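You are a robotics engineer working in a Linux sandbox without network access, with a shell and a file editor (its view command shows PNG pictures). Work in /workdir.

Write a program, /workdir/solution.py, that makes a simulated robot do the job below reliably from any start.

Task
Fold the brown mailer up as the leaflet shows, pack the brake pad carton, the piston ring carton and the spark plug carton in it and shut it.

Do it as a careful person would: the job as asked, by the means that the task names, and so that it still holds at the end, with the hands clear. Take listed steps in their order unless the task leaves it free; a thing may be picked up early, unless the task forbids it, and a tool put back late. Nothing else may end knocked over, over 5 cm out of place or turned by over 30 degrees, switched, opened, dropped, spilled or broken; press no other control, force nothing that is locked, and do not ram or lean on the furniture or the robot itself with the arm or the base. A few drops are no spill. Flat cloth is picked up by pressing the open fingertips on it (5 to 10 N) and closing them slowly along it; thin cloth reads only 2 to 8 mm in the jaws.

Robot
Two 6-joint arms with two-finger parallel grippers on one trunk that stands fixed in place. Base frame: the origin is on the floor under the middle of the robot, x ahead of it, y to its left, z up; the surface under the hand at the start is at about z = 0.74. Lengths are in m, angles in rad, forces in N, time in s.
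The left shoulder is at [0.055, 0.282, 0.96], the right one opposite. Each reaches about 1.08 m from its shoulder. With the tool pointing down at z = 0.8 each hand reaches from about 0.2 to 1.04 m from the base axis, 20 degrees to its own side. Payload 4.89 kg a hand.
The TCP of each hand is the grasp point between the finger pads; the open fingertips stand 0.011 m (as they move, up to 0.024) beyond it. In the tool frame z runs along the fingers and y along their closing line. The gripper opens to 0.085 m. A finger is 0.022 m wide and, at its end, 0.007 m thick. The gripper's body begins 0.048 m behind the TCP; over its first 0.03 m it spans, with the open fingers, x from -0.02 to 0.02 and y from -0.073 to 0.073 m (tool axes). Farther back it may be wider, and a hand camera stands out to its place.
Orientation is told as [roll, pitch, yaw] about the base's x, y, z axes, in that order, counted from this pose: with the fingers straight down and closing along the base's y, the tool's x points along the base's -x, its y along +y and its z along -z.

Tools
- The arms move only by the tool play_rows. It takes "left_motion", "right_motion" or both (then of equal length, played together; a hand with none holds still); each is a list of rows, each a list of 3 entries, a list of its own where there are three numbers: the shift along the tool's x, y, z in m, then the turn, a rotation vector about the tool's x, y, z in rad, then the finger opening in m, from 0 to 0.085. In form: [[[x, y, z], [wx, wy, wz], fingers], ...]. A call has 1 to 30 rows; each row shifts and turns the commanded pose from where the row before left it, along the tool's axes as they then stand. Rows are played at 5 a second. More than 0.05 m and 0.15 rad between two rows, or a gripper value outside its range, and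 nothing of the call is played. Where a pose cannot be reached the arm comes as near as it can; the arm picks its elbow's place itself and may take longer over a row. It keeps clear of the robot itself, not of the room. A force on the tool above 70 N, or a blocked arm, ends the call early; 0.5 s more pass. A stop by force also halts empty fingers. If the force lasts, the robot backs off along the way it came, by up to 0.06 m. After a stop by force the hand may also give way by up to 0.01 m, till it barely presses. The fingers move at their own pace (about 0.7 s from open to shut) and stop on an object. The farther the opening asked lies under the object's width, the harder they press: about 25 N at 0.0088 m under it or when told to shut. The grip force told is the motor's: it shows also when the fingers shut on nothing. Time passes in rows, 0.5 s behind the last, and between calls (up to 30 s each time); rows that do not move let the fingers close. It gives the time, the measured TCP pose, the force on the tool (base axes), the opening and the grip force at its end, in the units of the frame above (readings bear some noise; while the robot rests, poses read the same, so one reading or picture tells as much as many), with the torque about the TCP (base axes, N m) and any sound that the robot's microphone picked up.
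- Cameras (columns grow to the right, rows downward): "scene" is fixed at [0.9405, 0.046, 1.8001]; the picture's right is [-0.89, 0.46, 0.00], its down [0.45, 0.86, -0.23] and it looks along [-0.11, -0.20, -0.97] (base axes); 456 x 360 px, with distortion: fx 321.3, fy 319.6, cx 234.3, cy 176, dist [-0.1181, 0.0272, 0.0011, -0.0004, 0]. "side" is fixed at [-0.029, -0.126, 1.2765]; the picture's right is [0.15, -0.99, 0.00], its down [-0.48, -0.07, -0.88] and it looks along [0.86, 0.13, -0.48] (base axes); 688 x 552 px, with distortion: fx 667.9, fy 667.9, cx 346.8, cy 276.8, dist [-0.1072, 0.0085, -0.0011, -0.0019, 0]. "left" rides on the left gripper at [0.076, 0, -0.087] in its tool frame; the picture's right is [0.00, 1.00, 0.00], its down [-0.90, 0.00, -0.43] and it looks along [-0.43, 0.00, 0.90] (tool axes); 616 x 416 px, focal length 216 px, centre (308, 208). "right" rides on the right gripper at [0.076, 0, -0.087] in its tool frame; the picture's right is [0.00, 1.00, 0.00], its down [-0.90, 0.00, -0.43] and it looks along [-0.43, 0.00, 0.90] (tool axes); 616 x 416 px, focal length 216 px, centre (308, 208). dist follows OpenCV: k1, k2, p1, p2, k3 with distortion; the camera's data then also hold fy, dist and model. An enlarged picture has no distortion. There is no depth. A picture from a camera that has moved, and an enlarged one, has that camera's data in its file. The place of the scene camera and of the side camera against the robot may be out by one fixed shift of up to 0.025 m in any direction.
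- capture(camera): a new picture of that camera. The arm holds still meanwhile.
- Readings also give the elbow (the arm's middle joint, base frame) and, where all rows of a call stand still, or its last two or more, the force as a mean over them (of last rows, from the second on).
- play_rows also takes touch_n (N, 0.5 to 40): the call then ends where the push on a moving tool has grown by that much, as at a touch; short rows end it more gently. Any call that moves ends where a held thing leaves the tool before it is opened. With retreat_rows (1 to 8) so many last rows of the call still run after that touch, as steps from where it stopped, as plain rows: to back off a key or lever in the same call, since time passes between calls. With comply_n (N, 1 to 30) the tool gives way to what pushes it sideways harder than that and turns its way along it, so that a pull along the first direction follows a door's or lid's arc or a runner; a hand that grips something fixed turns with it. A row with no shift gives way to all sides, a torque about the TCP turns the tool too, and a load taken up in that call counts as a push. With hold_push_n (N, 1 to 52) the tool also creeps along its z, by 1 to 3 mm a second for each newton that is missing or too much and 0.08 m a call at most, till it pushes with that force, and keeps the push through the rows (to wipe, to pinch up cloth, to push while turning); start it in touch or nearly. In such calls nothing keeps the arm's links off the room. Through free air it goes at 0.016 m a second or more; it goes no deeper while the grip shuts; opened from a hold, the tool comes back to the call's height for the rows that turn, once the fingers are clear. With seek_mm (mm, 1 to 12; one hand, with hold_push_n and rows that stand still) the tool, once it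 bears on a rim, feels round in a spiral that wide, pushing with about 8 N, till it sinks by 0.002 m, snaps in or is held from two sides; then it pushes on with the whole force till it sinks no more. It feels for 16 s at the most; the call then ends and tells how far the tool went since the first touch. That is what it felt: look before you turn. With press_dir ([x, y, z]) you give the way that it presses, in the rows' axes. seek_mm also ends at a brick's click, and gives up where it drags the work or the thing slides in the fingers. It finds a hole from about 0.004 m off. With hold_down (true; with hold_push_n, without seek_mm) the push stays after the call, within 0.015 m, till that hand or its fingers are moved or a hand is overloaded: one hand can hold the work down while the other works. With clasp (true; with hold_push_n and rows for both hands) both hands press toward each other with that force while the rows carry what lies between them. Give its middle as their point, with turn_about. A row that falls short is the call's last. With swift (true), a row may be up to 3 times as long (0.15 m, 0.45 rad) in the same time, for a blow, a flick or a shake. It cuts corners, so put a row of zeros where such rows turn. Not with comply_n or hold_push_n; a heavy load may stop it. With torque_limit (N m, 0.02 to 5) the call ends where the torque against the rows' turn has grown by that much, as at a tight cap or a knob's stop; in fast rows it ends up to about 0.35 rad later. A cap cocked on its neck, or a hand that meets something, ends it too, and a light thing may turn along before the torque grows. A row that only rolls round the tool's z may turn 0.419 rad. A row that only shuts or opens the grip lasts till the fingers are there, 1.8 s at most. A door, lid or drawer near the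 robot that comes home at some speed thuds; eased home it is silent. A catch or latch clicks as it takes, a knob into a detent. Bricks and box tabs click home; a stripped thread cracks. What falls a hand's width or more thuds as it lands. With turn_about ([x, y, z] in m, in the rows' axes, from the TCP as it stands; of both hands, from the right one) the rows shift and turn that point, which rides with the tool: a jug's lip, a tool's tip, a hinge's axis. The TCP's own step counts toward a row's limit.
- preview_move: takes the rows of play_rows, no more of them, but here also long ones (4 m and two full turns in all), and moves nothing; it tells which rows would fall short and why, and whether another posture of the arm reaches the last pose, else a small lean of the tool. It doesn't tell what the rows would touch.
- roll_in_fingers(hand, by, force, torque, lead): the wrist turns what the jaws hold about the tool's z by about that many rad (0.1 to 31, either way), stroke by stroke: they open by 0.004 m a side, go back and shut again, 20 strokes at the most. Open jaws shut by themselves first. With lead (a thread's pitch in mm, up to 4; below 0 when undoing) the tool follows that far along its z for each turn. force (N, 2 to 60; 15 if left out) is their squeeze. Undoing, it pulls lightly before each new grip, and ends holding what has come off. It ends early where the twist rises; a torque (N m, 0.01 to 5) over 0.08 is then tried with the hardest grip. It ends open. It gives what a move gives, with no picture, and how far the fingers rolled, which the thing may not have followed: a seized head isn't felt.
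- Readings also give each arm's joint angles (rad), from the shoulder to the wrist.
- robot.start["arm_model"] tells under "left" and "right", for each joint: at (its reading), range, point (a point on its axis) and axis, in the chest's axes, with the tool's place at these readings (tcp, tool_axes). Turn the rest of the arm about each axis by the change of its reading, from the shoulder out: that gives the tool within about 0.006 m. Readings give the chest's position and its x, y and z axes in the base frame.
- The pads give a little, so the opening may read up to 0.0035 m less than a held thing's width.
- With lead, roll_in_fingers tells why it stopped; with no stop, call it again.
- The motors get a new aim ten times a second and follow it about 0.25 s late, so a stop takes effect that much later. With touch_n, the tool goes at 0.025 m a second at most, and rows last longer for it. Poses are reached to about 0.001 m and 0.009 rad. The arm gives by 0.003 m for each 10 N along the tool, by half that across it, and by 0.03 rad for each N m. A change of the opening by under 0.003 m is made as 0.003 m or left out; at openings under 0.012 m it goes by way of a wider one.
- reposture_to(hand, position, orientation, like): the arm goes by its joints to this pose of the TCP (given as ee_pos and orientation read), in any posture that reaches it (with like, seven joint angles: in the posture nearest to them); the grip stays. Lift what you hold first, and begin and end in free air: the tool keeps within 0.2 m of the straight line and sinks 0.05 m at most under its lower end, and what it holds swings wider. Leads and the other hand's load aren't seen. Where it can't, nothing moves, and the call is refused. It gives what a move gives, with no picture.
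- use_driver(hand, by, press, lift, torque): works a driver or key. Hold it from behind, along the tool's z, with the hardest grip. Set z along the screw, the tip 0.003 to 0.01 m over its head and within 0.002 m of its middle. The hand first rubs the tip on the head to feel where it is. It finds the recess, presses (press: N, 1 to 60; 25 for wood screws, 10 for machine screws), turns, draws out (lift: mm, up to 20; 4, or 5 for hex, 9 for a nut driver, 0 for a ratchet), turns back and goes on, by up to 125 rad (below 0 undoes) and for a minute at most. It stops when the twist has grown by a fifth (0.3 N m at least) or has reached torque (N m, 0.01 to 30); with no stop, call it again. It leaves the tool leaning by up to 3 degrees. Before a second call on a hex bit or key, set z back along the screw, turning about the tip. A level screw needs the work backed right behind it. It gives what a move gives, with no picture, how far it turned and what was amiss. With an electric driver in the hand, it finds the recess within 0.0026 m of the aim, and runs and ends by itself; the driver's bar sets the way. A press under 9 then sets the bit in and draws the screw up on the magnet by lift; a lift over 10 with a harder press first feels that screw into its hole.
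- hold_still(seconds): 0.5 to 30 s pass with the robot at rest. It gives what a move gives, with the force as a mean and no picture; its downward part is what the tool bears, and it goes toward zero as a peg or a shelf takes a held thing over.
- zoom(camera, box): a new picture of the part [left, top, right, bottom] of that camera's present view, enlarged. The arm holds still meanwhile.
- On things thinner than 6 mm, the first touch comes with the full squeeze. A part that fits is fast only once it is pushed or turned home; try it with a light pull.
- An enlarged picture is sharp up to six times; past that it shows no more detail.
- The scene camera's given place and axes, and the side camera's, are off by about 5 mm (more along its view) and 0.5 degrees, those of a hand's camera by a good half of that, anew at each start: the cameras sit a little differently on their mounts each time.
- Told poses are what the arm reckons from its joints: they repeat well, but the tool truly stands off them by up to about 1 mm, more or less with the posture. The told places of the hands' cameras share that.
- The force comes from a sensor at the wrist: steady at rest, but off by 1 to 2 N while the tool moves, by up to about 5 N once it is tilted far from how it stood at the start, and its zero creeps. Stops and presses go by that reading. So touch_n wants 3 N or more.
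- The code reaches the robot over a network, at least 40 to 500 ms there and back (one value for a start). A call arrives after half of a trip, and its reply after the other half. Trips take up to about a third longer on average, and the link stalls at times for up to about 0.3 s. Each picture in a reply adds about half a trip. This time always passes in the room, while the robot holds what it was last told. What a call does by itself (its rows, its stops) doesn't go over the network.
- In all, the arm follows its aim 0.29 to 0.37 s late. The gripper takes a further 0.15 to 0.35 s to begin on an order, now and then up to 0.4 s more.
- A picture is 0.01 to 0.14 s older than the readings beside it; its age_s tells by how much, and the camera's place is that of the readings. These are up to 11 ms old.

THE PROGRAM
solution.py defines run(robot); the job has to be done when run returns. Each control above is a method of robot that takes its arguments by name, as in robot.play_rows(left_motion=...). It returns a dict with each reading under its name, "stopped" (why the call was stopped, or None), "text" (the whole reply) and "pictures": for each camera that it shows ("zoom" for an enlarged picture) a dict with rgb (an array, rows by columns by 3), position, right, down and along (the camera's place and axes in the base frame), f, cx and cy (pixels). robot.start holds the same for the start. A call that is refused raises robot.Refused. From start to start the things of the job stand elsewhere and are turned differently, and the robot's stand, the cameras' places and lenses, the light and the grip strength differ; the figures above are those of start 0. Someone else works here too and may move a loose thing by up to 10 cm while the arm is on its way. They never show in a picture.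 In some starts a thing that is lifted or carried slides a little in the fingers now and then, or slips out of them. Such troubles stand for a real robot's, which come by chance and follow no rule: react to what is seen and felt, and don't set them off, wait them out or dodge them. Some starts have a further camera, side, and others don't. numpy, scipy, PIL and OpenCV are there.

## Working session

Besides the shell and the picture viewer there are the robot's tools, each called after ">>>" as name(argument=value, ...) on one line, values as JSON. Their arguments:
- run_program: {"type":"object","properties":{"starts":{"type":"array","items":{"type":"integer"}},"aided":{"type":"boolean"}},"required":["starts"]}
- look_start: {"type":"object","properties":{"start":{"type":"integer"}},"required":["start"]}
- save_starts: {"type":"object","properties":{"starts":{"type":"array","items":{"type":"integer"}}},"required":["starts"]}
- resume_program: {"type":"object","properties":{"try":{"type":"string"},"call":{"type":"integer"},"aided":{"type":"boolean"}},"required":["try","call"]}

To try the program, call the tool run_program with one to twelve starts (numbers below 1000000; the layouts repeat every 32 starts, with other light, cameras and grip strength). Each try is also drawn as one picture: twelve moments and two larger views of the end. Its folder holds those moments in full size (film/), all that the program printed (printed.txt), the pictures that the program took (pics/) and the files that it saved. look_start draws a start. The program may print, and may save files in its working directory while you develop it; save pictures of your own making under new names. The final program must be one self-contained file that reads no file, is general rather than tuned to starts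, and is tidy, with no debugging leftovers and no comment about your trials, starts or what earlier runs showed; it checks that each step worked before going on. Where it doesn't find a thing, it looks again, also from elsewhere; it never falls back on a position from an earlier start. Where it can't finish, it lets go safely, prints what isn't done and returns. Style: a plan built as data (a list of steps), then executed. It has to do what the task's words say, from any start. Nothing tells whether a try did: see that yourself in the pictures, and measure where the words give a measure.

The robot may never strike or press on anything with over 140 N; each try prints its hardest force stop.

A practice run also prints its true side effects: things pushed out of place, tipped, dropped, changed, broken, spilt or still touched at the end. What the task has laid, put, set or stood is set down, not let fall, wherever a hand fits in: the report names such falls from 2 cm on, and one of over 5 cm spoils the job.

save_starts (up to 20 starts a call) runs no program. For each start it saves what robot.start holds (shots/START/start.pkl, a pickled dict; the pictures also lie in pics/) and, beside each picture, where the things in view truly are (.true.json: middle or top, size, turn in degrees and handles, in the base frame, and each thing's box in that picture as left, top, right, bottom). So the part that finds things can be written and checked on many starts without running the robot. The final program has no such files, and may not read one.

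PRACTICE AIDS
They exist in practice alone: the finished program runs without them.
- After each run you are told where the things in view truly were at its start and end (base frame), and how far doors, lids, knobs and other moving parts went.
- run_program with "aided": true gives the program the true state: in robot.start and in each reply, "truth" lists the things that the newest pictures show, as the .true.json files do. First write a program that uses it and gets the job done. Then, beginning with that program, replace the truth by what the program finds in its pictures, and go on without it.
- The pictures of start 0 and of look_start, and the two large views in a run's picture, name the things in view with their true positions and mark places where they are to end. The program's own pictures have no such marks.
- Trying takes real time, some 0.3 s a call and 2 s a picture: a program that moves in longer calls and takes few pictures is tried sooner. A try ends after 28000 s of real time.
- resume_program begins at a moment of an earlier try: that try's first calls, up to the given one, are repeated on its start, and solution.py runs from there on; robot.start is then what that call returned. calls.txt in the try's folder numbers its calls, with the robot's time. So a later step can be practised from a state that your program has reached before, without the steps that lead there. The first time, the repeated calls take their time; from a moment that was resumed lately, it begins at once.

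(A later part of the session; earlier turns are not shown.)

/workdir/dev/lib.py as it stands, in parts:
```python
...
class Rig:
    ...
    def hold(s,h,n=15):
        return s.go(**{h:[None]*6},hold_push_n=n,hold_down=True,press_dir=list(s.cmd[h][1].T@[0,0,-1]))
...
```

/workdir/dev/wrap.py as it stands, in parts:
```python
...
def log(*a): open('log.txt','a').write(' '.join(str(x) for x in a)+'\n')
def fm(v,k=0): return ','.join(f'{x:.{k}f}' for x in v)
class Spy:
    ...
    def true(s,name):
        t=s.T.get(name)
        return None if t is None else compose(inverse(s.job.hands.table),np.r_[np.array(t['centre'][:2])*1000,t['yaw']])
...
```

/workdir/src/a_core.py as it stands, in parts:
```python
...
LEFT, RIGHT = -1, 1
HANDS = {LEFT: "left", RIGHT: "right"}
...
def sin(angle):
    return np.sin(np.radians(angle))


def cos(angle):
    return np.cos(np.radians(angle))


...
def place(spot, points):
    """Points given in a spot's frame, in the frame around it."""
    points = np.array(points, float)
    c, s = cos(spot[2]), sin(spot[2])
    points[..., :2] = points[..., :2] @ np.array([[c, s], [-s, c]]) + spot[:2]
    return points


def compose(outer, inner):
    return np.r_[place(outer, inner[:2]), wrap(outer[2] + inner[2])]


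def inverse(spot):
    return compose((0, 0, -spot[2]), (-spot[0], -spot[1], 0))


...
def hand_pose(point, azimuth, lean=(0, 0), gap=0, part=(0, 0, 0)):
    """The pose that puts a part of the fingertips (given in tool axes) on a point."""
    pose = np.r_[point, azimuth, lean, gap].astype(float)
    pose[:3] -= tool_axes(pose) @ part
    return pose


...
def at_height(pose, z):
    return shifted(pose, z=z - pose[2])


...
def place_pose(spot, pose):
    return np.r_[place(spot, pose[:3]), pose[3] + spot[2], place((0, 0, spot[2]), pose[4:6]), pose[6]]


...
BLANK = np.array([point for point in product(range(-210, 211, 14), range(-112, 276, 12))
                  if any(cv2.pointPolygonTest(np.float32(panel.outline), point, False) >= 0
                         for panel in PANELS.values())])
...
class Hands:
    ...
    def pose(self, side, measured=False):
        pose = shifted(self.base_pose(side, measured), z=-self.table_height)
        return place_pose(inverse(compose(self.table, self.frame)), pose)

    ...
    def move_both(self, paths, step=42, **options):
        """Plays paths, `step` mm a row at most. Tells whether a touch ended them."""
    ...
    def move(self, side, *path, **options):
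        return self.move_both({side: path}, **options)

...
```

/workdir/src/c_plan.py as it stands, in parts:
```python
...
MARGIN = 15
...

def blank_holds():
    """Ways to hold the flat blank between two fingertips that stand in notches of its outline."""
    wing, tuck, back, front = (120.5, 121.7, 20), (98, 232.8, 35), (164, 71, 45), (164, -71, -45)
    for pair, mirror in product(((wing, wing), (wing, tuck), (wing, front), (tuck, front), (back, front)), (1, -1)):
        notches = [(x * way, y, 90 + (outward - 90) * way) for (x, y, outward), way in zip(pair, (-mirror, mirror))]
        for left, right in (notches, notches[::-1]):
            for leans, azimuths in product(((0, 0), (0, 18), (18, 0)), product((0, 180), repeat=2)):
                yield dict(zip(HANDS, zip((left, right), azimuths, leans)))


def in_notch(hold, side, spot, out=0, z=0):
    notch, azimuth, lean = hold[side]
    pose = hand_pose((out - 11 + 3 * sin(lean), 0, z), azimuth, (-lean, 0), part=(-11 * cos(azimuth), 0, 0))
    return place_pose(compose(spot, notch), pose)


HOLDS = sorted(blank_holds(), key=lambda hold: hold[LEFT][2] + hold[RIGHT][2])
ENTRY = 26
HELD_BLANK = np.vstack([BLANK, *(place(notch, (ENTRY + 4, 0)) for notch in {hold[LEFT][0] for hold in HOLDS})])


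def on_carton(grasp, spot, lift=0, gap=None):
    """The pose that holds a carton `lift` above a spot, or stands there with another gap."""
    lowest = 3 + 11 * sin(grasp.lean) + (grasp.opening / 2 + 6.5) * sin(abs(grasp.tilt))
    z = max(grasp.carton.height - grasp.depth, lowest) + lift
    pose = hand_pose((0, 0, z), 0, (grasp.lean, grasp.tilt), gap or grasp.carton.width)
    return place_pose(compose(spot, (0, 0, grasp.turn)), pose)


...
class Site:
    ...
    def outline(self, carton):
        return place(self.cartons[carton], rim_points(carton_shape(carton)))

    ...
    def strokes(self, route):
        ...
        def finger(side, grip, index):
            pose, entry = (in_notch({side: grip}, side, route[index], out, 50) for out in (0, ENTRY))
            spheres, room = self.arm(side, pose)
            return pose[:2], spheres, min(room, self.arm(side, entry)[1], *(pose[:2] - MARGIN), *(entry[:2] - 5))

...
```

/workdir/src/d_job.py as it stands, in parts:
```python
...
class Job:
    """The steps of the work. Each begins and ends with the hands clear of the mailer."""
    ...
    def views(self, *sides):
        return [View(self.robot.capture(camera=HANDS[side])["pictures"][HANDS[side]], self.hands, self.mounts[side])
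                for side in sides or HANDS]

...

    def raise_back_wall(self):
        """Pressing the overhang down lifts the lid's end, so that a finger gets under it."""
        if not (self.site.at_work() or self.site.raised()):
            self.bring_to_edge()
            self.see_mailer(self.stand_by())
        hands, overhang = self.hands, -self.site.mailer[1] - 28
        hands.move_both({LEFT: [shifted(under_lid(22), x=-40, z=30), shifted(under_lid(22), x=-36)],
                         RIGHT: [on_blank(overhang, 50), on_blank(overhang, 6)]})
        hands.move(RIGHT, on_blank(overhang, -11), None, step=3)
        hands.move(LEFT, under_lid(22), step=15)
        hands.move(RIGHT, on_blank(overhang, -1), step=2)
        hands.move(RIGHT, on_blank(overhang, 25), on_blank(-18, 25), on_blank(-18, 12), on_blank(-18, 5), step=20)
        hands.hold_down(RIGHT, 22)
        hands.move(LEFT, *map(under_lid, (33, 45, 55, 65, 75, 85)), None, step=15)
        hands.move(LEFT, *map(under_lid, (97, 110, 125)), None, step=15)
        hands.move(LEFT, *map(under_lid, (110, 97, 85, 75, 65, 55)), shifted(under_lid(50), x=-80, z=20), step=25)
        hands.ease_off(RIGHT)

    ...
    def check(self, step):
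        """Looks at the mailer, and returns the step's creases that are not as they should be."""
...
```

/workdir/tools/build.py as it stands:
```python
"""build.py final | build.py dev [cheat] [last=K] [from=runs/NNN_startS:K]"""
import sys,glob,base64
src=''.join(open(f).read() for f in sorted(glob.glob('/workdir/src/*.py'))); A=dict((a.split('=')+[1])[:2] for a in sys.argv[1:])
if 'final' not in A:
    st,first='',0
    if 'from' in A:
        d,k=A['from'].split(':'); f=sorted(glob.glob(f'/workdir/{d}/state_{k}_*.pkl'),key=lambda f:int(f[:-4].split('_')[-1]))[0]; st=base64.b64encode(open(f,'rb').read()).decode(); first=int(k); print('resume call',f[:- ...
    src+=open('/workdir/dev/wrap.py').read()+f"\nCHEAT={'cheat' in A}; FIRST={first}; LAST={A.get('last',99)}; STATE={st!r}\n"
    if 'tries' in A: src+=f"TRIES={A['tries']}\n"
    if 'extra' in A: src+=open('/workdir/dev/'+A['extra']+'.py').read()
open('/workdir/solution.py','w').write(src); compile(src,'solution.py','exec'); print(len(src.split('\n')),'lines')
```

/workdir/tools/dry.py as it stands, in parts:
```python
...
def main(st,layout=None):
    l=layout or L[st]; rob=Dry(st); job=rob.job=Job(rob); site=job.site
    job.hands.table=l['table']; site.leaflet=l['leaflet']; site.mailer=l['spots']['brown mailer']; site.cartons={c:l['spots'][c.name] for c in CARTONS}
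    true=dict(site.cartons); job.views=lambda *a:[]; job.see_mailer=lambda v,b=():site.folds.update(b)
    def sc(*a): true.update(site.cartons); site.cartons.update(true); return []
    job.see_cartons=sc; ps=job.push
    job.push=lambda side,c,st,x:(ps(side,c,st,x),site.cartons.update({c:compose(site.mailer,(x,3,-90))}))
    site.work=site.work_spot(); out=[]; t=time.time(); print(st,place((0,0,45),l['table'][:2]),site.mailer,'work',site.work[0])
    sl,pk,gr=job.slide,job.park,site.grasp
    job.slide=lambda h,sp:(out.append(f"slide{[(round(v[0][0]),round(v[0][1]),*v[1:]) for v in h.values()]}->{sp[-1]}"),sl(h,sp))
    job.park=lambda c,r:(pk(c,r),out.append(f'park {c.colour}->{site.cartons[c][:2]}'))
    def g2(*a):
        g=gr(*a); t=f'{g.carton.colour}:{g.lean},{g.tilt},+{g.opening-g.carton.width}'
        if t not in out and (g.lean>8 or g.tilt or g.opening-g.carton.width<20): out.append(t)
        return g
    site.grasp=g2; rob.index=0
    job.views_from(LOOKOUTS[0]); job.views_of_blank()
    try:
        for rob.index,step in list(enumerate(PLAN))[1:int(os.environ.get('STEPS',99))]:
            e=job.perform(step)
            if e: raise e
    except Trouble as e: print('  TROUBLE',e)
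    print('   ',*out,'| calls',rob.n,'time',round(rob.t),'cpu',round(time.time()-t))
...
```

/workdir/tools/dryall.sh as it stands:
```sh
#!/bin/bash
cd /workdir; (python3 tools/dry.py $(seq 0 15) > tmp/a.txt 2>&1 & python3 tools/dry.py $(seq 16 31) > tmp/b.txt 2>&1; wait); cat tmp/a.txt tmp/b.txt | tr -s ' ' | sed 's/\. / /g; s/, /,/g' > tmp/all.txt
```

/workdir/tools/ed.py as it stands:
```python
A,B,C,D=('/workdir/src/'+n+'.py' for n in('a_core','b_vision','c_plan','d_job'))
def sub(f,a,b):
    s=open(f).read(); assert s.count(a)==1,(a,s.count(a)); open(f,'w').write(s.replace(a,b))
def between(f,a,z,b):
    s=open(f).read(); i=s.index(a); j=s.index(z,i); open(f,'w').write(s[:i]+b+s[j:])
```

```bash
cd /workdir; f=runs/062_start37/log.txt; grep -E 'slide.*@' $f | grep -v ',5[45]\.[0-9] F' | sed 's/ g0.0//g' | cut -c1-120; sed -n '/^== 1/,/^!!/p' $f | cut -c1-150| sed 's/raise_back_wall//'; echo; sed -n '/^== 1/,/^== 2/p' runs/062_start39/log.txt | grep -v 'slide\|views_from\|cartons' | cut -c1-150 | sed 's/raise_back_wall//' | head -22
```

```text
#41 slide L 197,225,2.5 F1,3,5 ERR1,0,2 R 482,32,-0.4 F0,0,-0 | @-82,-79,-14
#53 slide L 204,195,1.1 F0,1,2 R 446,196,2.1 F1,2,6 | @-2,-45,-5
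#65 slide L 204,194,0.0 F-0,1,0 R 444,196,2.0 F-0,2,3 ERR-2,1,2 | @-3,-10,-5
#77 slide L 204,194,0.3 F-0,-0,0 R 445,196,2.1 F-1,2,4 | @-2,-1,0
#113 slide L 204,194,0.1 F-1,-0,-0 R 445,196,2.0 F-0,2,4 | @-3,-1,0
#125 slide L 204,194,-0.1 F-1,0,-0 R 444,195,1.9 F-0,2,4 | @-4,-1,0
#137 slide L 204,195,0.1 F-1,0,0 R 444,196,1.8 F-0,2,4 | @-2,0,1
#149 slide L 205,195,0.5 F-0,1,-0 R 445,196,1.9 F-0,3,5 | @-3,0,1
#165 slide L 205,195,-0.1 F-0,0,0 R 446,195,-0.4 F0,0,-0 | @-7,-2,-0
== 1 slide the mailer to the table's edge #7-172 t315 @0,0,0
== 1 slide the mailer to the table's edge #7-172 t315 @0,0,0
#173  L -149,175,38.1 F-1,-2,1 g0.0 R -0,-95,13.3 F3,-0,-2 g85.2 | 
#174  R -0,-95,-2.6 F3,0,0 g85.2 | F=-3 @1,-6,0z29 tilt21
#175  L -114,174,38.1 F-1,-2,1 g0.0 | 
#176  R -1,-95,6.2 F3,-0,-3 g85.2 | @2,-4,0z21 tilt13
#177  R 0,-11,18.0 F5,1,4 g85.2 ERR0,1,4 | F=3 B=9 Lid=5 LW=11 @3,-3,-1z9 tilt6
#178 hold_down R 0,-11,11.6 F4,3,20 g85.6 ERR0,1,-3 | B=15 Lid=8 LW=24 @3,-3,-1
#179  L -79,78,96.3 F-13,1,1 g0.0 ERR-3,0,2 | B=67 LW=97 @6,-3,-3
#180  L -35,29,57.1 F-0,-1,1 g0.0 | B=22 Lid=-1 LW=55
#181  L -190,137,101.7 F-0,-2,0 g0.0 | 
#182 ease_off R -1,-12,21.6 F5,-0,-3 g85.2 ERR-1,-1,-10 | 
#183 stand_by L -214,59,130.8 F-1,-0,-0 g0.0 R 215,61,130.8 F1,-1,-0 g0.0 | 
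  see#185 err -0.5,-0.9,0.2 -> 309
!! Trouble the back panel does not stand as it should

  see#76 err -0.1,-1.0,-0.3 -> 213
  see#85 err -0.6,-1.5,-0.5 -> 378
#86 stand_by L -216,60,129.9 F0,-2,-0 g0.0 R 214,60,129.8 F-1,0,-1 g0.0 | 
  see#88 err -0.0,-1.3,-0.4 -> 349
#89  L -150,175,37.9 F1,-1,0 g0.0 R 1,-97,11.7 F-1,1,1 g85.1 | 
#90  R 1,-97,-4.5 F-0,1,3 g85.1 | F=-3 @-0,-7,0z33 tilt23
#91  L -113,174,38.1 F1,-2,-0 g0.0 | 
#92  R 1,-97,4.6 F-1,1,1 g85.1 | @-0,-3,0z22 tilt14
#93  R 0,-11,16.5 F1,3,9 g85.1 | F=4 B=10 Lid=6 LW=12 @1,-3,-1z7 tilt5
#94 hold_down R 0,-11,11.8 F-0,5,21 g85.5 ERR0,1,-3 | F=1 B=15 Lid=8 LW=23 @1,-3,-1
#95  L -76,77,95.0 F-0,1,1 g0.0 | B=82 LW=10
#96  L -35,29,57.1 F-1,-0,2 g0.0 | B=125 Lid=4
#97  L -191,137,101.4 F1,-2,0 g0.0 | B=59 Lid=1
#98 ease_off R 0,-11,23.8 F-1,1,2 g85.1 ERR-0,0,-8 | 
  see#101 err -0.5,-1.0,-0.4 -> 152
!! Trouble the back panel does not stand as it should
#102 draw_back R 91,12,258.9 F-1,0,-1 g0.0 | 
#103 stand_by L -214,60,129.5 F1,-1,0 g0.0 R 215,60,129.4 F-1,-0,-0 g0.0 | 
  see#105 err 1.2,-1.7,-0.4 -> 258
#106  L -150,174,38.4 F1,-2,0 g0.0 R 0,-92,13.8 F-1,1,0 g85.1 | 
#107  R 0,-93,-2.7 F-1,-0,3 g85.1 | F=-2 @-0,-5,0z29 tilt21
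#108  L -114,175,38.5 F0,-2,0 g0.0 | 
```

```bash
cd /workdir
cat > dev/x20.py <<'E'

def _exp(self):
    hands,site,s=self.hands,self.site,self.robot; s.n=76
    hands.frame=np.zeros(3); hands.opening={LEFT:0,RIGHT:0}
    self.views(); z=hands.pose(RIGHT)[2]; log('z',z)
    hands.move_both({side:[at_height(hands.pose(side),30)] for side in HANDS})
    def trial(name,side,at,az,way,n,z,d=3,lean=(0,0)):
        t=s.true('brown mailer'); P=lambda k,z:place_pose(t,hand_pose((at[0]+way[0]*k*d,at[1]+way[1]*k*d,z),az,lean))
        hands.move(side,P(0,30),P(0,8),P(0,z),None); o=[]
        for k in range(1,n+1):
            hands.move(side,P(k,z)); o.append(fm(place(inverse(s.true('brown mailer')),hands.pose(side,True)[:3]),1))
        hands.move(side,P(n-1,30)); log('EXP',name,*o)
    trial('notch',RIGHT,(122,123),20,(-.64,.77),10,0.3)
    trial('notch hi',RIGHT,(124,123),20,(-1,0),6,1.0)
    trial('ear end x-face',RIGHT,(168,82),0,(-1,0),6,1.0)
    trial('ear end y-face',LEFT,(-163,82),-90,(1,0),6,1.0)
    trial('ear end corner',LEFT,(-168,80),135,(1,0),6,1.0)
    trial('wing edge x-face',LEFT,(-148,184),180,(1,0),6,1.0)
def run(robot): _exp(Job(robot))
E
python3 tools/build.py dev from=runs/062_start37:1 extra=x20
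```

```text
resume call 7
1683 lines
```

>>> resume_program(try="062_start37", call=76, aided=true)

```text
start 37: the program ran to its end; ended at 209 s after 55 calls; force stops 0; side effects: none; picture: runs/063_start37/film.png
truly, at the start (base frame, m): brown mailer middle [0.751, 0.013, 0.741], turned -20.0 degrees; brake pad carton middle [0.46, 0.119, 0.751], turned 93.0 degrees; brown mailer inside top [0.752, 0.017, 0.743], turned -20.0 degrees; piston ring carton middle [0.601, 0.266, 0.749], turned 61.0 degrees; spark plug carton middle [0.884, -0.31, 0.752], turned 70.0 degrees; brown mailer left lid wing middle [0.711, 0.21, 0.741], turned to 0.0 degrees (shut 90.0, open 0.0); brown mailer tuck flap middle [0.838, 0.247, 0.741], turned to -0.0 degrees (shut 90.0, open 0.0); brown mailer left back ear middle [0.667, 0.134, 0.741], turned to 0.0 degrees (shut 90.0, open 0.0); brown mailer lid middle [0.81, 0.172, 0.741], turned to -0.0 degrees (shut 90.0, open 0.0); brown mailer back wall middle [0.781, 0.093, 0.741], turned to -0.0 degrees (shut 90.0, open 0.0); brown mailer left inner wall middle [0.578, 0.077, 0.741], turned to 0.0 degrees (shut 90.0, open 0.0); brown mailer left wall top middle [0.606, 0.067, 0.741], turned to 0.0 degrees (shut 90.0, open 0.0); brown mailer left outer wall middle [0.634, 0.056, 0.741], turned to -0.0 degrees (shut 90.0, open 0.0); brown mailer left front ear middle [0.608, -0.024, 0.741], turned to -0.0 degrees (shut 90.0, open 0.0); brown mailer right lid wing middle [0.91, 0.136, 0.741], turned to 0.0 degrees (shut 90.0, open 0.0); brown mailer front wall middle [0.721, -0.067, 0.741], turned to 0.0 degrees (shut 90.0, open 0.0)
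truly, at the end (base frame, m): brown mailer middle [0.618, -0.07, 0.742], turned -42.0 degrees; brake pad carton middle [0.502, 0.211, 0.751], turned -135.0 degrees; brown mailer inside top [0.621, -0.067, 0.743], turned -42.0 degrees; piston ring carton middle [0.601, 0.266, 0.749], turned 61.0 degrees; spark plug carton middle [0.944, -0.301, 0.752], turned 45.0 degrees; brown mailer right back ear middle [0.765, -0.088, 0.742], turned to 0.3 degrees (shut 90.0, open 0.0); brown mailer left lid wing middle [0.654, 0.128, 0.742], turned to 0.0 degrees (shut 90.0, open 0.0); brown mailer right lid wing middle [0.812, -0.014, 0.742], turned to -0.0 degrees (shut 90.0, open 0.0); brown mailer right outer wall middle [0.711, -0.154, 0.742], turned to 0.0 degrees (shut 90.0, open 0.0); brown mailer right wall top middle [0.734, -0.174, 0.742], turned to -0.0 degrees (shut 90.0, open 0.0); brown mailer left back ear middle [0.585, 0.073, 0.742], turned to 0.0 degrees (shut 90.0, open 0.0); brown mailer right inner wall middle [0.755, -0.193, 0.742], turned to -0.0 degrees (shut 90.0, open 0.0); brown mailer back wall middle [0.676, -0.006, 0.741], turned to 0.0 degrees (shut 90.0, open 0.0); brown mailer lid middle [0.732, 0.056, 0.742], turned to 0.0 degrees (shut 90.0, open 0.0); brown mailer tuck flap middle [0.785, 0.116, 0.742], turned to -0.0 degrees (shut 90.0, open 0.0); brown mailer right front ear middle [0.652, -0.213, 0.742], turned to 0.0 degrees (shut 90.0, open 0.0)
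truly, parts that move: brown mailer left lid wing turns from 90 (shut) to 0 (open) degrees: 0 at the start, 0 to 0.2 on the way, 0 at the end; brown mailer tuck flap turns from 90 (shut) to 0 (open) degrees: -0 at the start, -0 to -0 on the way, -0 at the end; brown mailer left back ear turns from 90 (shut) to 0 (open) degrees: 0 at the start, 0 to 0 on the way, 0 at the end; brown mailer lid turns from 90 (shut) to 0 (open) degrees: -0 at the start, -0 to 0.1 on the way, 0 at the end; brown mailer back wall turns from 90 (shut) to 0 (open) degrees: -0 at the start, -0 to -0 on the way, 0 at the end; brown mailer left inner wall turns from 90 (shut) to 0 (open) degrees: 0 at the start, 0 to 0 on the way, -0 at the end; brown mailer left wall top turns from 90 (shut) to 0 (open) degrees: 0 at the start, 0 to 0 on the way, -0 at the end; brown mailer left outer wall turns from 90 (shut) to 0 (open) degrees: -0 at the start, -0 to -0 on the way, 0 at the end
```

```bash
cd /workdir && grep -E '^(EXP|z|!!)' $(ls -d runs/* | tail -1)/log.txt
```

```text
z -0.39975700066418085
EXP notch 120.4,125.1,0.6 118.9,126.0,1.7 119.6,125.0,1.8 117.7,126.3,2.2 119.6,125.0,2.1 118.3,126.8,2.0 117.2,126.5,1.9 118.7,125.6,2.1 117.4,127.7,2.1 118.4,125.4,2.2
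EXP notch hi 120.9,122.7,1.4 118.6,122.3,1.2 116.9,122.5,1.8 115.1,123.0,2.0 114.0,123.9,2.1 113.2,123.8,2.4
EXP ear end x-face 165.0,81.1,1.5 161.7,81.9,1.7 160.4,81.4,1.6 161.6,78.0,1.4 160.6,79.1,1.4 161.1,79.2,1.3
EXP ear end y-face -160.1,81.6,1.6 -156.9,81.9,1.4 -155.3,82.3,1.8 -154.9,82.7,1.5 -154.0,82.6,1.8 -154.5,82.6,1.8
EXP ear end corner -164.9,79.8,1.6 -161.8,79.9,1.5 -161.6,77.3,2.0 -161.2,77.0,2.0 -160.8,78.2,2.1 -160.6,77.2,2.3
EXP wing edge x-face -145.0,184.0,1.8 -141.9,184.5,1.9 -140.9,184.9,1.9 -142.8,182.8,2.1 -141.0,182.5,2.0 -141.8,181.1,2.0
```

```bash
cd /workdir
cat > tmp/e.py <<'E'
exec(open('/workdir/tools/ed.py').read())
between(C,"def blank_holds():","def on_carton(",'''def blank_holds():
    """Ways to hold the flat blank between two fingertips that stand in opposite notches of its outline.

    A notch is a fingertip's place and turn, and the way out. A fingertip's flat side pushes card well,
    while its corner tends to ride up on it, so the square notches come first.
    """
    back, front, tuck, wing = (163.8, 64, 0, 12), (163.8, -64, 0, -12), (93.5, 233.2, 0, 35), (120.5, 121.7, 20, 20)
    for pair, leans, mirror in product(((back, front), (tuck, front), (wing, wing), (wing, tuck), (wing, front)),
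                                       ((0, 0), (0, 18), (18, 0)), (1, -1)):
        notches = [(x * way, y, *(90 + (angle - 90) * way for angle in angles))
                   for (x, y, *angles), way in zip(pair, (-mirror, mirror))]
        for order, azimuths in product((notches, notches[::-1]), product((0, 180), repeat=2)):
            yield dict(zip(HANDS, zip(order, azimuths, leans)))


def in_notch(hold, side, spot, out=0, z=0):
    (x, y, turn, outward), azimuth, lean = hold[side]
    pose = hand_pose((3 * sin(lean) - 11, 0, z), azimuth, (-lean, 0), part=(-11 * cos(azimuth), 0, 0))
    return place_pose(compose(spot, (x + out * cos(outward), y + out * sin(outward), turn)), pose)


HOLDS = list(blank_holds())
ENTRY = 26
HELD_BLANK = np.vstack([BLANK, *{tuple(in_notch(hold, LEFT, np.zeros(3), ENTRY + 4)[:2].round()) for hold in HOLDS}])


''')
sub(C,"*(pose[:2] - MARGIN), *(entry[:2] - 5))","*(np.minimum(pose, entry)[:2] - 2))")
E
python3 tmp/e.py; sed -i "s/out.append(f\"slide{\[(round(v\[0\]\[0\]),round(v\[0\]\[1\]),\*v\[1:\]) for v in h.values()\]}->{sp\[-1\]}\")/out.append('S:'+''.join({64:'b',-64:'f',233:'t',122:'W'}[round(v[0][1])]+'*'*(v[2]>0) for v in h.values())+f'{sp[-1]}')/; s/out.append(f'park {c.colour}->{site.cartons\[c\]\[:2\]}')/out.append('P'+c.colour[0])/" tools/dry.py; STEPS=2 bash tools/dryall.sh; sed -E 's/^([0-9]+) .*/\1/; s/\| calls.*cpu/cpu/; s/:[0-9]+//g' tmp/all.txt | tr '\n' ' ' | sed -E 's/ (cpu [0-9]+) /\1\n/g'
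```

```text
0  Pr Pb S:fb[325 73 0.]cpu 2
1  Pr Pb S:bf[350 73 0.]cpu 1
2  Pr Pb S:tW[364 159 52.] S:bf[325 73 0.]cpu 3
3  Pr Pb S:bf[275 73 0.]cpu 2
4  Py S:bf[430 73 0.]cpu 1
5  Pr Py S:bf[325 73 0.]cpu 2
6  Pr Pb S:ft*[340 192 -93.] S:ft*[350 73 0.]cpu 4
7  Pr Pb Py S:bf[300 73 0.]cpu 2
8  Pr Pb S:bf[275 73 0.]cpu 2
9  Pr Pb Py S:bf[325 73 0.]cpu 2
10  Pb S:bf[450 73 0.]cpu 1
11  Pb Py S:bf[450 73 0.]cpu 2
12  Pr Pb S:bf[325 73 0.]cpu 2
13  Pr Pb S:bf[310 73 0.]cpu 2
14  Pr Pb S:bf[325 73 0.]cpu 2
15  Pr Pb S:bf[325 73 0.]cpu 2
16  Pr Pb S:bf[340 73 0.]cpu 2
17  Pr Pb S:bf[325 73 0.]cpu 2
18  Pr Pb Py S:bf[325 73 0.]cpu 2
19  Pr S:bf[395 73 0.]cpu 1
20  Pr Pb S:fb[350 73 0.]cpu 2
21  Pr Pb S:ft[250 195 -96.] S:ft*[300 73 0.]cpu 4
22  Pb S:bf[420 73 0.]cpu 1
23  Pr Pb S:bf*[275 73 0.]cpu 2
24  #25 t57 slide<<lambda> fixed 9 mailer 3  #26 t59 slide<<lambda> fixed 9 mailer 2  Pr S:tW[400 159 52.] S:bf[400 73 0.]cpu 3
25  Pr Pb S:fb[300 73 0.]cpu 2
26  Pr Pb Py S:bf[350 73 0.]cpu 2
27  Pr S:ft*[261 216 -81.] S:fb[300 73 0.]cpu 2
28  Pr Pb S:tW[378 138 47.] S:bf[325 73 0.]cpu 3
29  Pr Pb S:bf[350 73 0.]cpu 2
30  Pr Pb S:bf[285 73 0.]cpu 2
31  Pr Pb S:bf[420 73 0.]cpu 2
```

```bash
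cd /workdir && wc -l src/*.py && cat src/a_core.py
```

```text
  325 src/a_core.py
  321 src/b_vision.py
  337 src/c_plan.py
  583 src/d_job.py
 1566 total
"""Folds a flat card mailer into a box, packs three cartons in it and shuts it.

Lengths are in mm and angles in degrees.

A *spot* is a place and turn in the plane: (x, y, yaw).
The table frame has x along the table's front edge, y across the table and z = 0 on its top.
The mailer frame has its origin under the middle of the mailer's floor and y toward the lid.
A hand *pose* is (x, y, z, azimuth, lean x, lean y, gap): the point between the fingertips,
the side that the hand's camera is on, the hand's lean from upright and the finger opening.
"""
from collections import namedtuple
from contextlib import suppress
from functools import cache, partial
from itertools import product
import re

import cv2
import numpy as np
from scipy.ndimage import uniform_filter1d
from scipy.optimize import least_squares
from scipy.spatial.distance import cdist
from scipy.spatial.transform import Rotation

LEFT, RIGHT = -1, 1
HANDS = {LEFT: "left", RIGHT: "right"}


class Trouble(Exception):
    """A step did not go as it should."""


# --------------------------------------------------------------------------- geometry

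def sin(angle):
    return np.sin(np.radians(angle))


def cos(angle):
    return np.cos(np.radians(angle))


def wrap(angle):
    return (angle + 180) % 360 - 180


def heading(vector):
    return np.degrees(np.arctan2(vector[1], vector[0]))


def rotation(vector):
    return Rotation.from_rotvec(np.radians(vector)).as_matrix()


def place(spot, points):
    """Points given in a spot's frame, in the frame around it."""
    points = np.array(points, float)
    c, s = cos(spot[2]), sin(spot[2])
    points[..., :2] = points[..., :2] @ np.array([[c, s], [-s, c]]) + spot[:2]
    return points


def compose(outer, inner):
    return np.r_[place(outer, inner[:2]), wrap(outer[2] + inner[2])]


def inverse(spot):
    return compose((0, 0, -spot[2]), (-spot[0], -spot[1], 0))


def blend(rows, key):
    """Interpolates a table's other columns at a value of its first one."""
    keys, *columns = np.array(rows, float).T
    return [np.interp(key, keys, column) for column in columns]


def tool_axes(pose):
    return rotation([-pose[5], pose[4], 0]) @ rotation([0, 0, pose[3]]) @ np.diag([1, -1, -1])


def attitude(axes):
    """The azimuth and lean of a hand with these tool axes."""
    back = -axes[:, 2]
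    level = max(np.hypot(*back[:2]), 1e-9)
    lean = back[:2] / level * heading([back[2], level])
    return np.r_[heading(rotation([lean[1], -lean[0], 0]) @ axes[:, 0]), lean]


def hand_pose(point, azimuth, lean=(0, 0), gap=0, part=(0, 0, 0)):
    """The pose that puts a part of the fingertips (given in tool axes) on a point."""
    pose = np.r_[point, azimuth, lean, gap].astype(float)
    pose[:3] -= tool_axes(pose) @ part
    return pose


def pushing(point, direction, azimuth, lean):
    """The pose whose shut fingertips just reach a point when they move in a direction."""
    pose = hand_pose(point, azimuth, lean)
    extent = np.abs(direction @ tool_axes(pose)) @ [11, 6.5, 0]
    return shifted(pose, *(-extent * direction))


def shifted(pose, x=0, y=0, z=0):
    return pose + [x, y, z, 0, 0, 0, 0]


def at_height(pose, z):
    return shifted(pose, z=z - pose[2])


def with_gap(pose, gap):
    return np.r_[pose[:6], gap]


def turned(pose, vector, centre):
    turn = rotation(vector)
    return np.r_[centre + turn @ (pose[:3] - centre), attitude(turn @ tool_axes(pose)), pose[6]]


def place_pose(spot, pose):
    return np.r_[place(spot, pose[:3]), pose[3] + spot[2], place((0, 0, spot[2]), pose[4:6]), pose[6]]


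# --------------------------------------------------------------------------- the things

Panel = namedtuple("Panel", "parent hinge axis outline")
Carton = namedtuple("Carton", "name colour length width height")

BRAKE = Carton("brake pad carton", "red", 84, 52, 22)
PISTON = Carton("piston ring carton", "blue", 56, 56, 18)
SPARK = Carton("spark plug carton", "yellow", 88, 24, 24)
CARTONS = (BRAKE, PISTON, SPARK)
HALF_CARD = 1.5
TABLE = np.array([1100, 550])


def cut_panels():
    """The mailer's panels as they lie in the flat blank, parents first."""
    def whole(half):
        return half + [(-x, y) for x, y in half[::-1]]

    panels = {
        "floor": Panel(None, (0, 0), (1, 0), whole([(98.3, -59), (98.3, 59)])),
        "front": Panel("floor", (0, -59), (-1, 0), whole([(95, -59), (95, -113)])),
        "back": Panel("floor", (0, 59), (1, 0), whole([(95, 59), (95, 112)])),
        "lid": Panel("back", (0, 112), (1, 0), whole([(87, 112), (87, 226.4)])),
        "tuck": Panel("lid", (0, 226.4), (1, 0),
                      whole([(81.5, 226.4), (81.5, 255), (75.6, 269.1), (61.5, 275)])),
    }
    ear = np.array([(95, 62.5), (146, 63), (150, 67), (150, 95), (124, 109.5), (95, 111.5)])
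    wing = [(87, 114), (100, 118), (112, 130), (122, 146), (131, 163), (131, 205.5), (87, 221)]
    for side, name in HANDS.items():
        for part, parent, outline in (
            ("front ear", "front", ear * (1, -1)),
            ("back ear", "back", ear),
            ("wall", "floor", [(98.3, -61), (151.3, -61), (151.3, 61), (98.3, 61)]),
            ("rim", f"{name} wall", [(151.3, -57), (158.1, -57), (158.1, 57), (151.3, 57)]),
            ("lining", f"{name} rim", [(158.1, -57), (210, -54), (210, 54), (158.1, 57)]),
            ("wing", "lid", wing),
        ):
            outline = np.array(outline) * (side, 1)
            panels[f"{name} {part}"] = Panel(parent, outline[0], (0, -side), outline)
    return panels


PANELS = cut_panels()
BLANK = np.array([point for point in product(range(-210, 211, 14), range(-112, 276, 12))
                  if any(cv2.pointPolygonTest(np.float32(panel.outline), point, False) >= 0
                         for panel in PANELS.values())])


def slab(outline, half):
    """The two faces of a flat piece, as an array of face, corner and coordinate."""
    return np.array([np.c_[outline, np.full(len(outline), z)] for z in (-half, half)])


def mailer_shape(folds):
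    """The mailer's slabs with its creases bent by the given angles."""
    frames = {None: (np.eye(3), np.array([0, 0, HALF_CARD]))}
    slabs = []
    for name, panel in PANELS.items():
        axes, origin = frames[panel.parent]
        if folds.get(name):
            bend, hinge = rotation(folds[name] * np.r_[panel.axis, 0]), np.r_[panel.hinge, 0]
            axes, origin = axes @ bend, origin + axes @ (hinge - bend @ hinge)
        frames[name] = axes, origin
        slabs.append(slab(panel.outline, HALF_CARD) @ axes.T + origin)
    return slabs


def carton_shape(carton, ground=0):
    outline = np.array([(1, 1), (-1, 1), (-1, -1), (1, -1)]) * (carton.length, carton.width) / 2
    return [slab(outline, carton.height / 2) + (0, 0, ground + carton.height / 2)]


def rim_points(slabs):
    return np.concatenate([np.linspace(top, np.roll(top, 1, axis=0), 12).reshape(-1, 3) for _, top in slabs])


# --------------------------------------------------------------------------- the hands

ARM_BASE = {side: np.array([60, -420 * side, 960]) for side in HANDS}


def tip_offset(gap):
    """How far the fingertips stand beyond the TCP."""
    return np.interp(gap, [0, 20, 30, 40, 50, 60, 70, 80, 85], [24.3, 23.7, 22.9, 21.7, 20.1, 18.1, 15.7, 12.7, 11])


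class Hands:
    """Moves the hands through poses that are given in the frame of a spot on the table."""

    def __init__(self, robot):
        self.robot, self.reply = robot, robot.start
        self.table, self.table_height = np.zeros(3), 740.0
        self.frame = np.zeros(3)
        self.clicks, self.holding_down = 0, None
        self.squeeze = dict.fromkeys(HANDS, 0)
        self.opening = {side: min(85, self.gap(side)) for side in HANDS}
        self.aim = {side: self.tcp(side) for side in HANDS}

    def gap(self, side):
        return self.reply[f"{HANDS[side]}_finger_gap"] * 1000

    def force(self, side):
        return np.array(self.reply[f"{HANDS[side]}_contact_force"])

    def tcp(self, side):
        turn = Rotation.from_euler("xyz", self.reply[f"{HANDS[side]}_orientation"])
        return np.array(self.reply[f"{HANDS[side]}_ee_pos"]) * 1000, turn.as_matrix() @ np.diag([-1, 1, -1])

    def to_base(self, pose, frame=(0, 0, 0)):
        return shifted(place_pose(compose(self.table, frame), pose), z=self.table_height)

    def base_pose(self, side, measured=False):
        point, axes = self.tcp(side) if measured else self.aim[side]
        gap = self.gap(side) if measured else self.opening[side]
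        return np.r_[point + axes[:, 2] * tip_offset(gap), attitude(axes), gap]

    def pose(self, side, measured=False):
        pose = shifted(self.base_pose(side, measured), z=-self.table_height)
        return place_pose(inverse(compose(self.table, self.frame)), pose)

    @staticmethod
    def unwound(side, pose):
        """A base-frame pose with its azimuth counted the way that the last joint can turn."""
        middle = heading(pose[:3] - 266 * tool_axes(pose)[:, 2] - ARM_BASE[side]) + 180
        return np.r_[pose[:3], middle + wrap(pose[3] - middle), pose[4:]]

    def waypoints(self, paths, step):
        """Cuts paths into steps of one row each. None in a path is a short pause."""
        here = {side: self.unwound(side, self.base_pose(side)) for side in paths}
        steps = []
        for leg in range(max(map(len, paths.values()))):
            there, count = dict(here), 1
            for side, path in paths.items():
                if leg < len(path) and path[leg] is not None:
                    there[side] = self.unwound(side, self.to_base(path[leg], self.frame))
                change = there[side] - here[side]
                turn = max(Rotation.from_matrix(tool_axes(pose).T @ tool_axes(pose + change / 1000)).magnitude()
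                           for pose in np.linspace(here[side], there[side], 3)) * 1000
                way = np.linalg.norm(change[:3])
                tcp_way = way + 25 * turn + abs(tip_offset(there[side][6]) - tip_offset(here[side][6]))
                count = max(count, int(np.ceil(max(way / step, turn / 0.145, tcp_way / 49.5) - 1e-6)))
            steps += [{side: (here[side] + (there[side] - here[side]) * k / count, there[side][6]) for side in paths}
                      for k in range(1, count + 1)]
            here = there
        return steps

    def row(self, side, pose, gap):
        """The row that takes a hand's aim to a base-frame pose."""
        point, axes = self.aim[side]
        shift = axes.T @ (pose[:3] - tool_axes(pose)[:, 2] * tip_offset(pose[6]) - point)
        turn = Rotation.from_matrix(axes.T @ tool_axes(pose)).as_rotvec()
        shift /= max(1, np.linalg.norm(shift) / 49.9)
        turn /= max(1, np.linalg.norm(turn) / 0.1499)
        self.aim[side] = point + axes @ shift, axes @ rotation(np.degrees(turn))
        self.opening[side] = gap
        return [list(shift / 1000), list(turn), max(0.0, gap - self.squeeze[side]) / 1000]

    def move_both(self, paths, step=42, **options):
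        """Plays paths, `step` mm a row at most. Tells whether a touch ended them."""
        steps = self.waypoints(paths, step)
        idle = self.waypoints({side: [None] for side in HANDS if side != self.holding_down}, step)[0]
        while steps:
            rows = {f"{HANDS[side]}_motion": [self.row(side, *each[side]) for each in steps[:30]] for side in steps[0]}
            self.reply = self.robot.play_rows(**rows, **options)
            text = self.reply["text"]
            self.clicks += text.count("click")
            if self.reply["stopped"] or "out of reach" in text:
                self.settle(*HANDS)
            if "out of reach" in text:
                raise Trouble("a pose is out of reach")
            if not self.reply["stopped"]:
                steps = steps[30:]
            elif "left the tool" in text:
                if any(self.squeeze.values()):
                    raise Trouble("a carton slipped from the fingers")
                # Card that slides between the fingers ends a call too. Both hands then take up their aims again.
                row = re.search(r"row (\d+)", text)
                steps = [{**idle, **each} for each in steps[max(1, int(row.group(1)) - 1) if row else 30:]]
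            elif "touch_n" in options and "passed its limit" not in text:
                return True
            else:
                raise Trouble(f"the arm was stopped ({self.reply['stopped']})")
        return False

    def move(self, side, *path, **options):
        return self.move_both({side: path}, **options)

    def settle(self, *sides):
        """Counts further moves from where the hands are. In free air this takes out the arms' sag."""
        self.aim.update({side: self.tcp(side) for side in sides})

    def hold_down(self, side, force):
        """Presses straight down and keeps pressing while the other hand works."""
        down = self.aim[side][1].T @ [0, 0, -1]
        self.move(side, *[None] * 6, hold_push_n=force, hold_down=True, press_dir=list(down))
        self.aim[side], self.holding_down = self.tcp(side), side

    def ease_off(self, side):
        """Ends a hold_down."""
        self.move(side, shifted(self.pose(side), z=20), None, step=10)
        self.aim[side], self.holding_down = self.tcp(side), None
```

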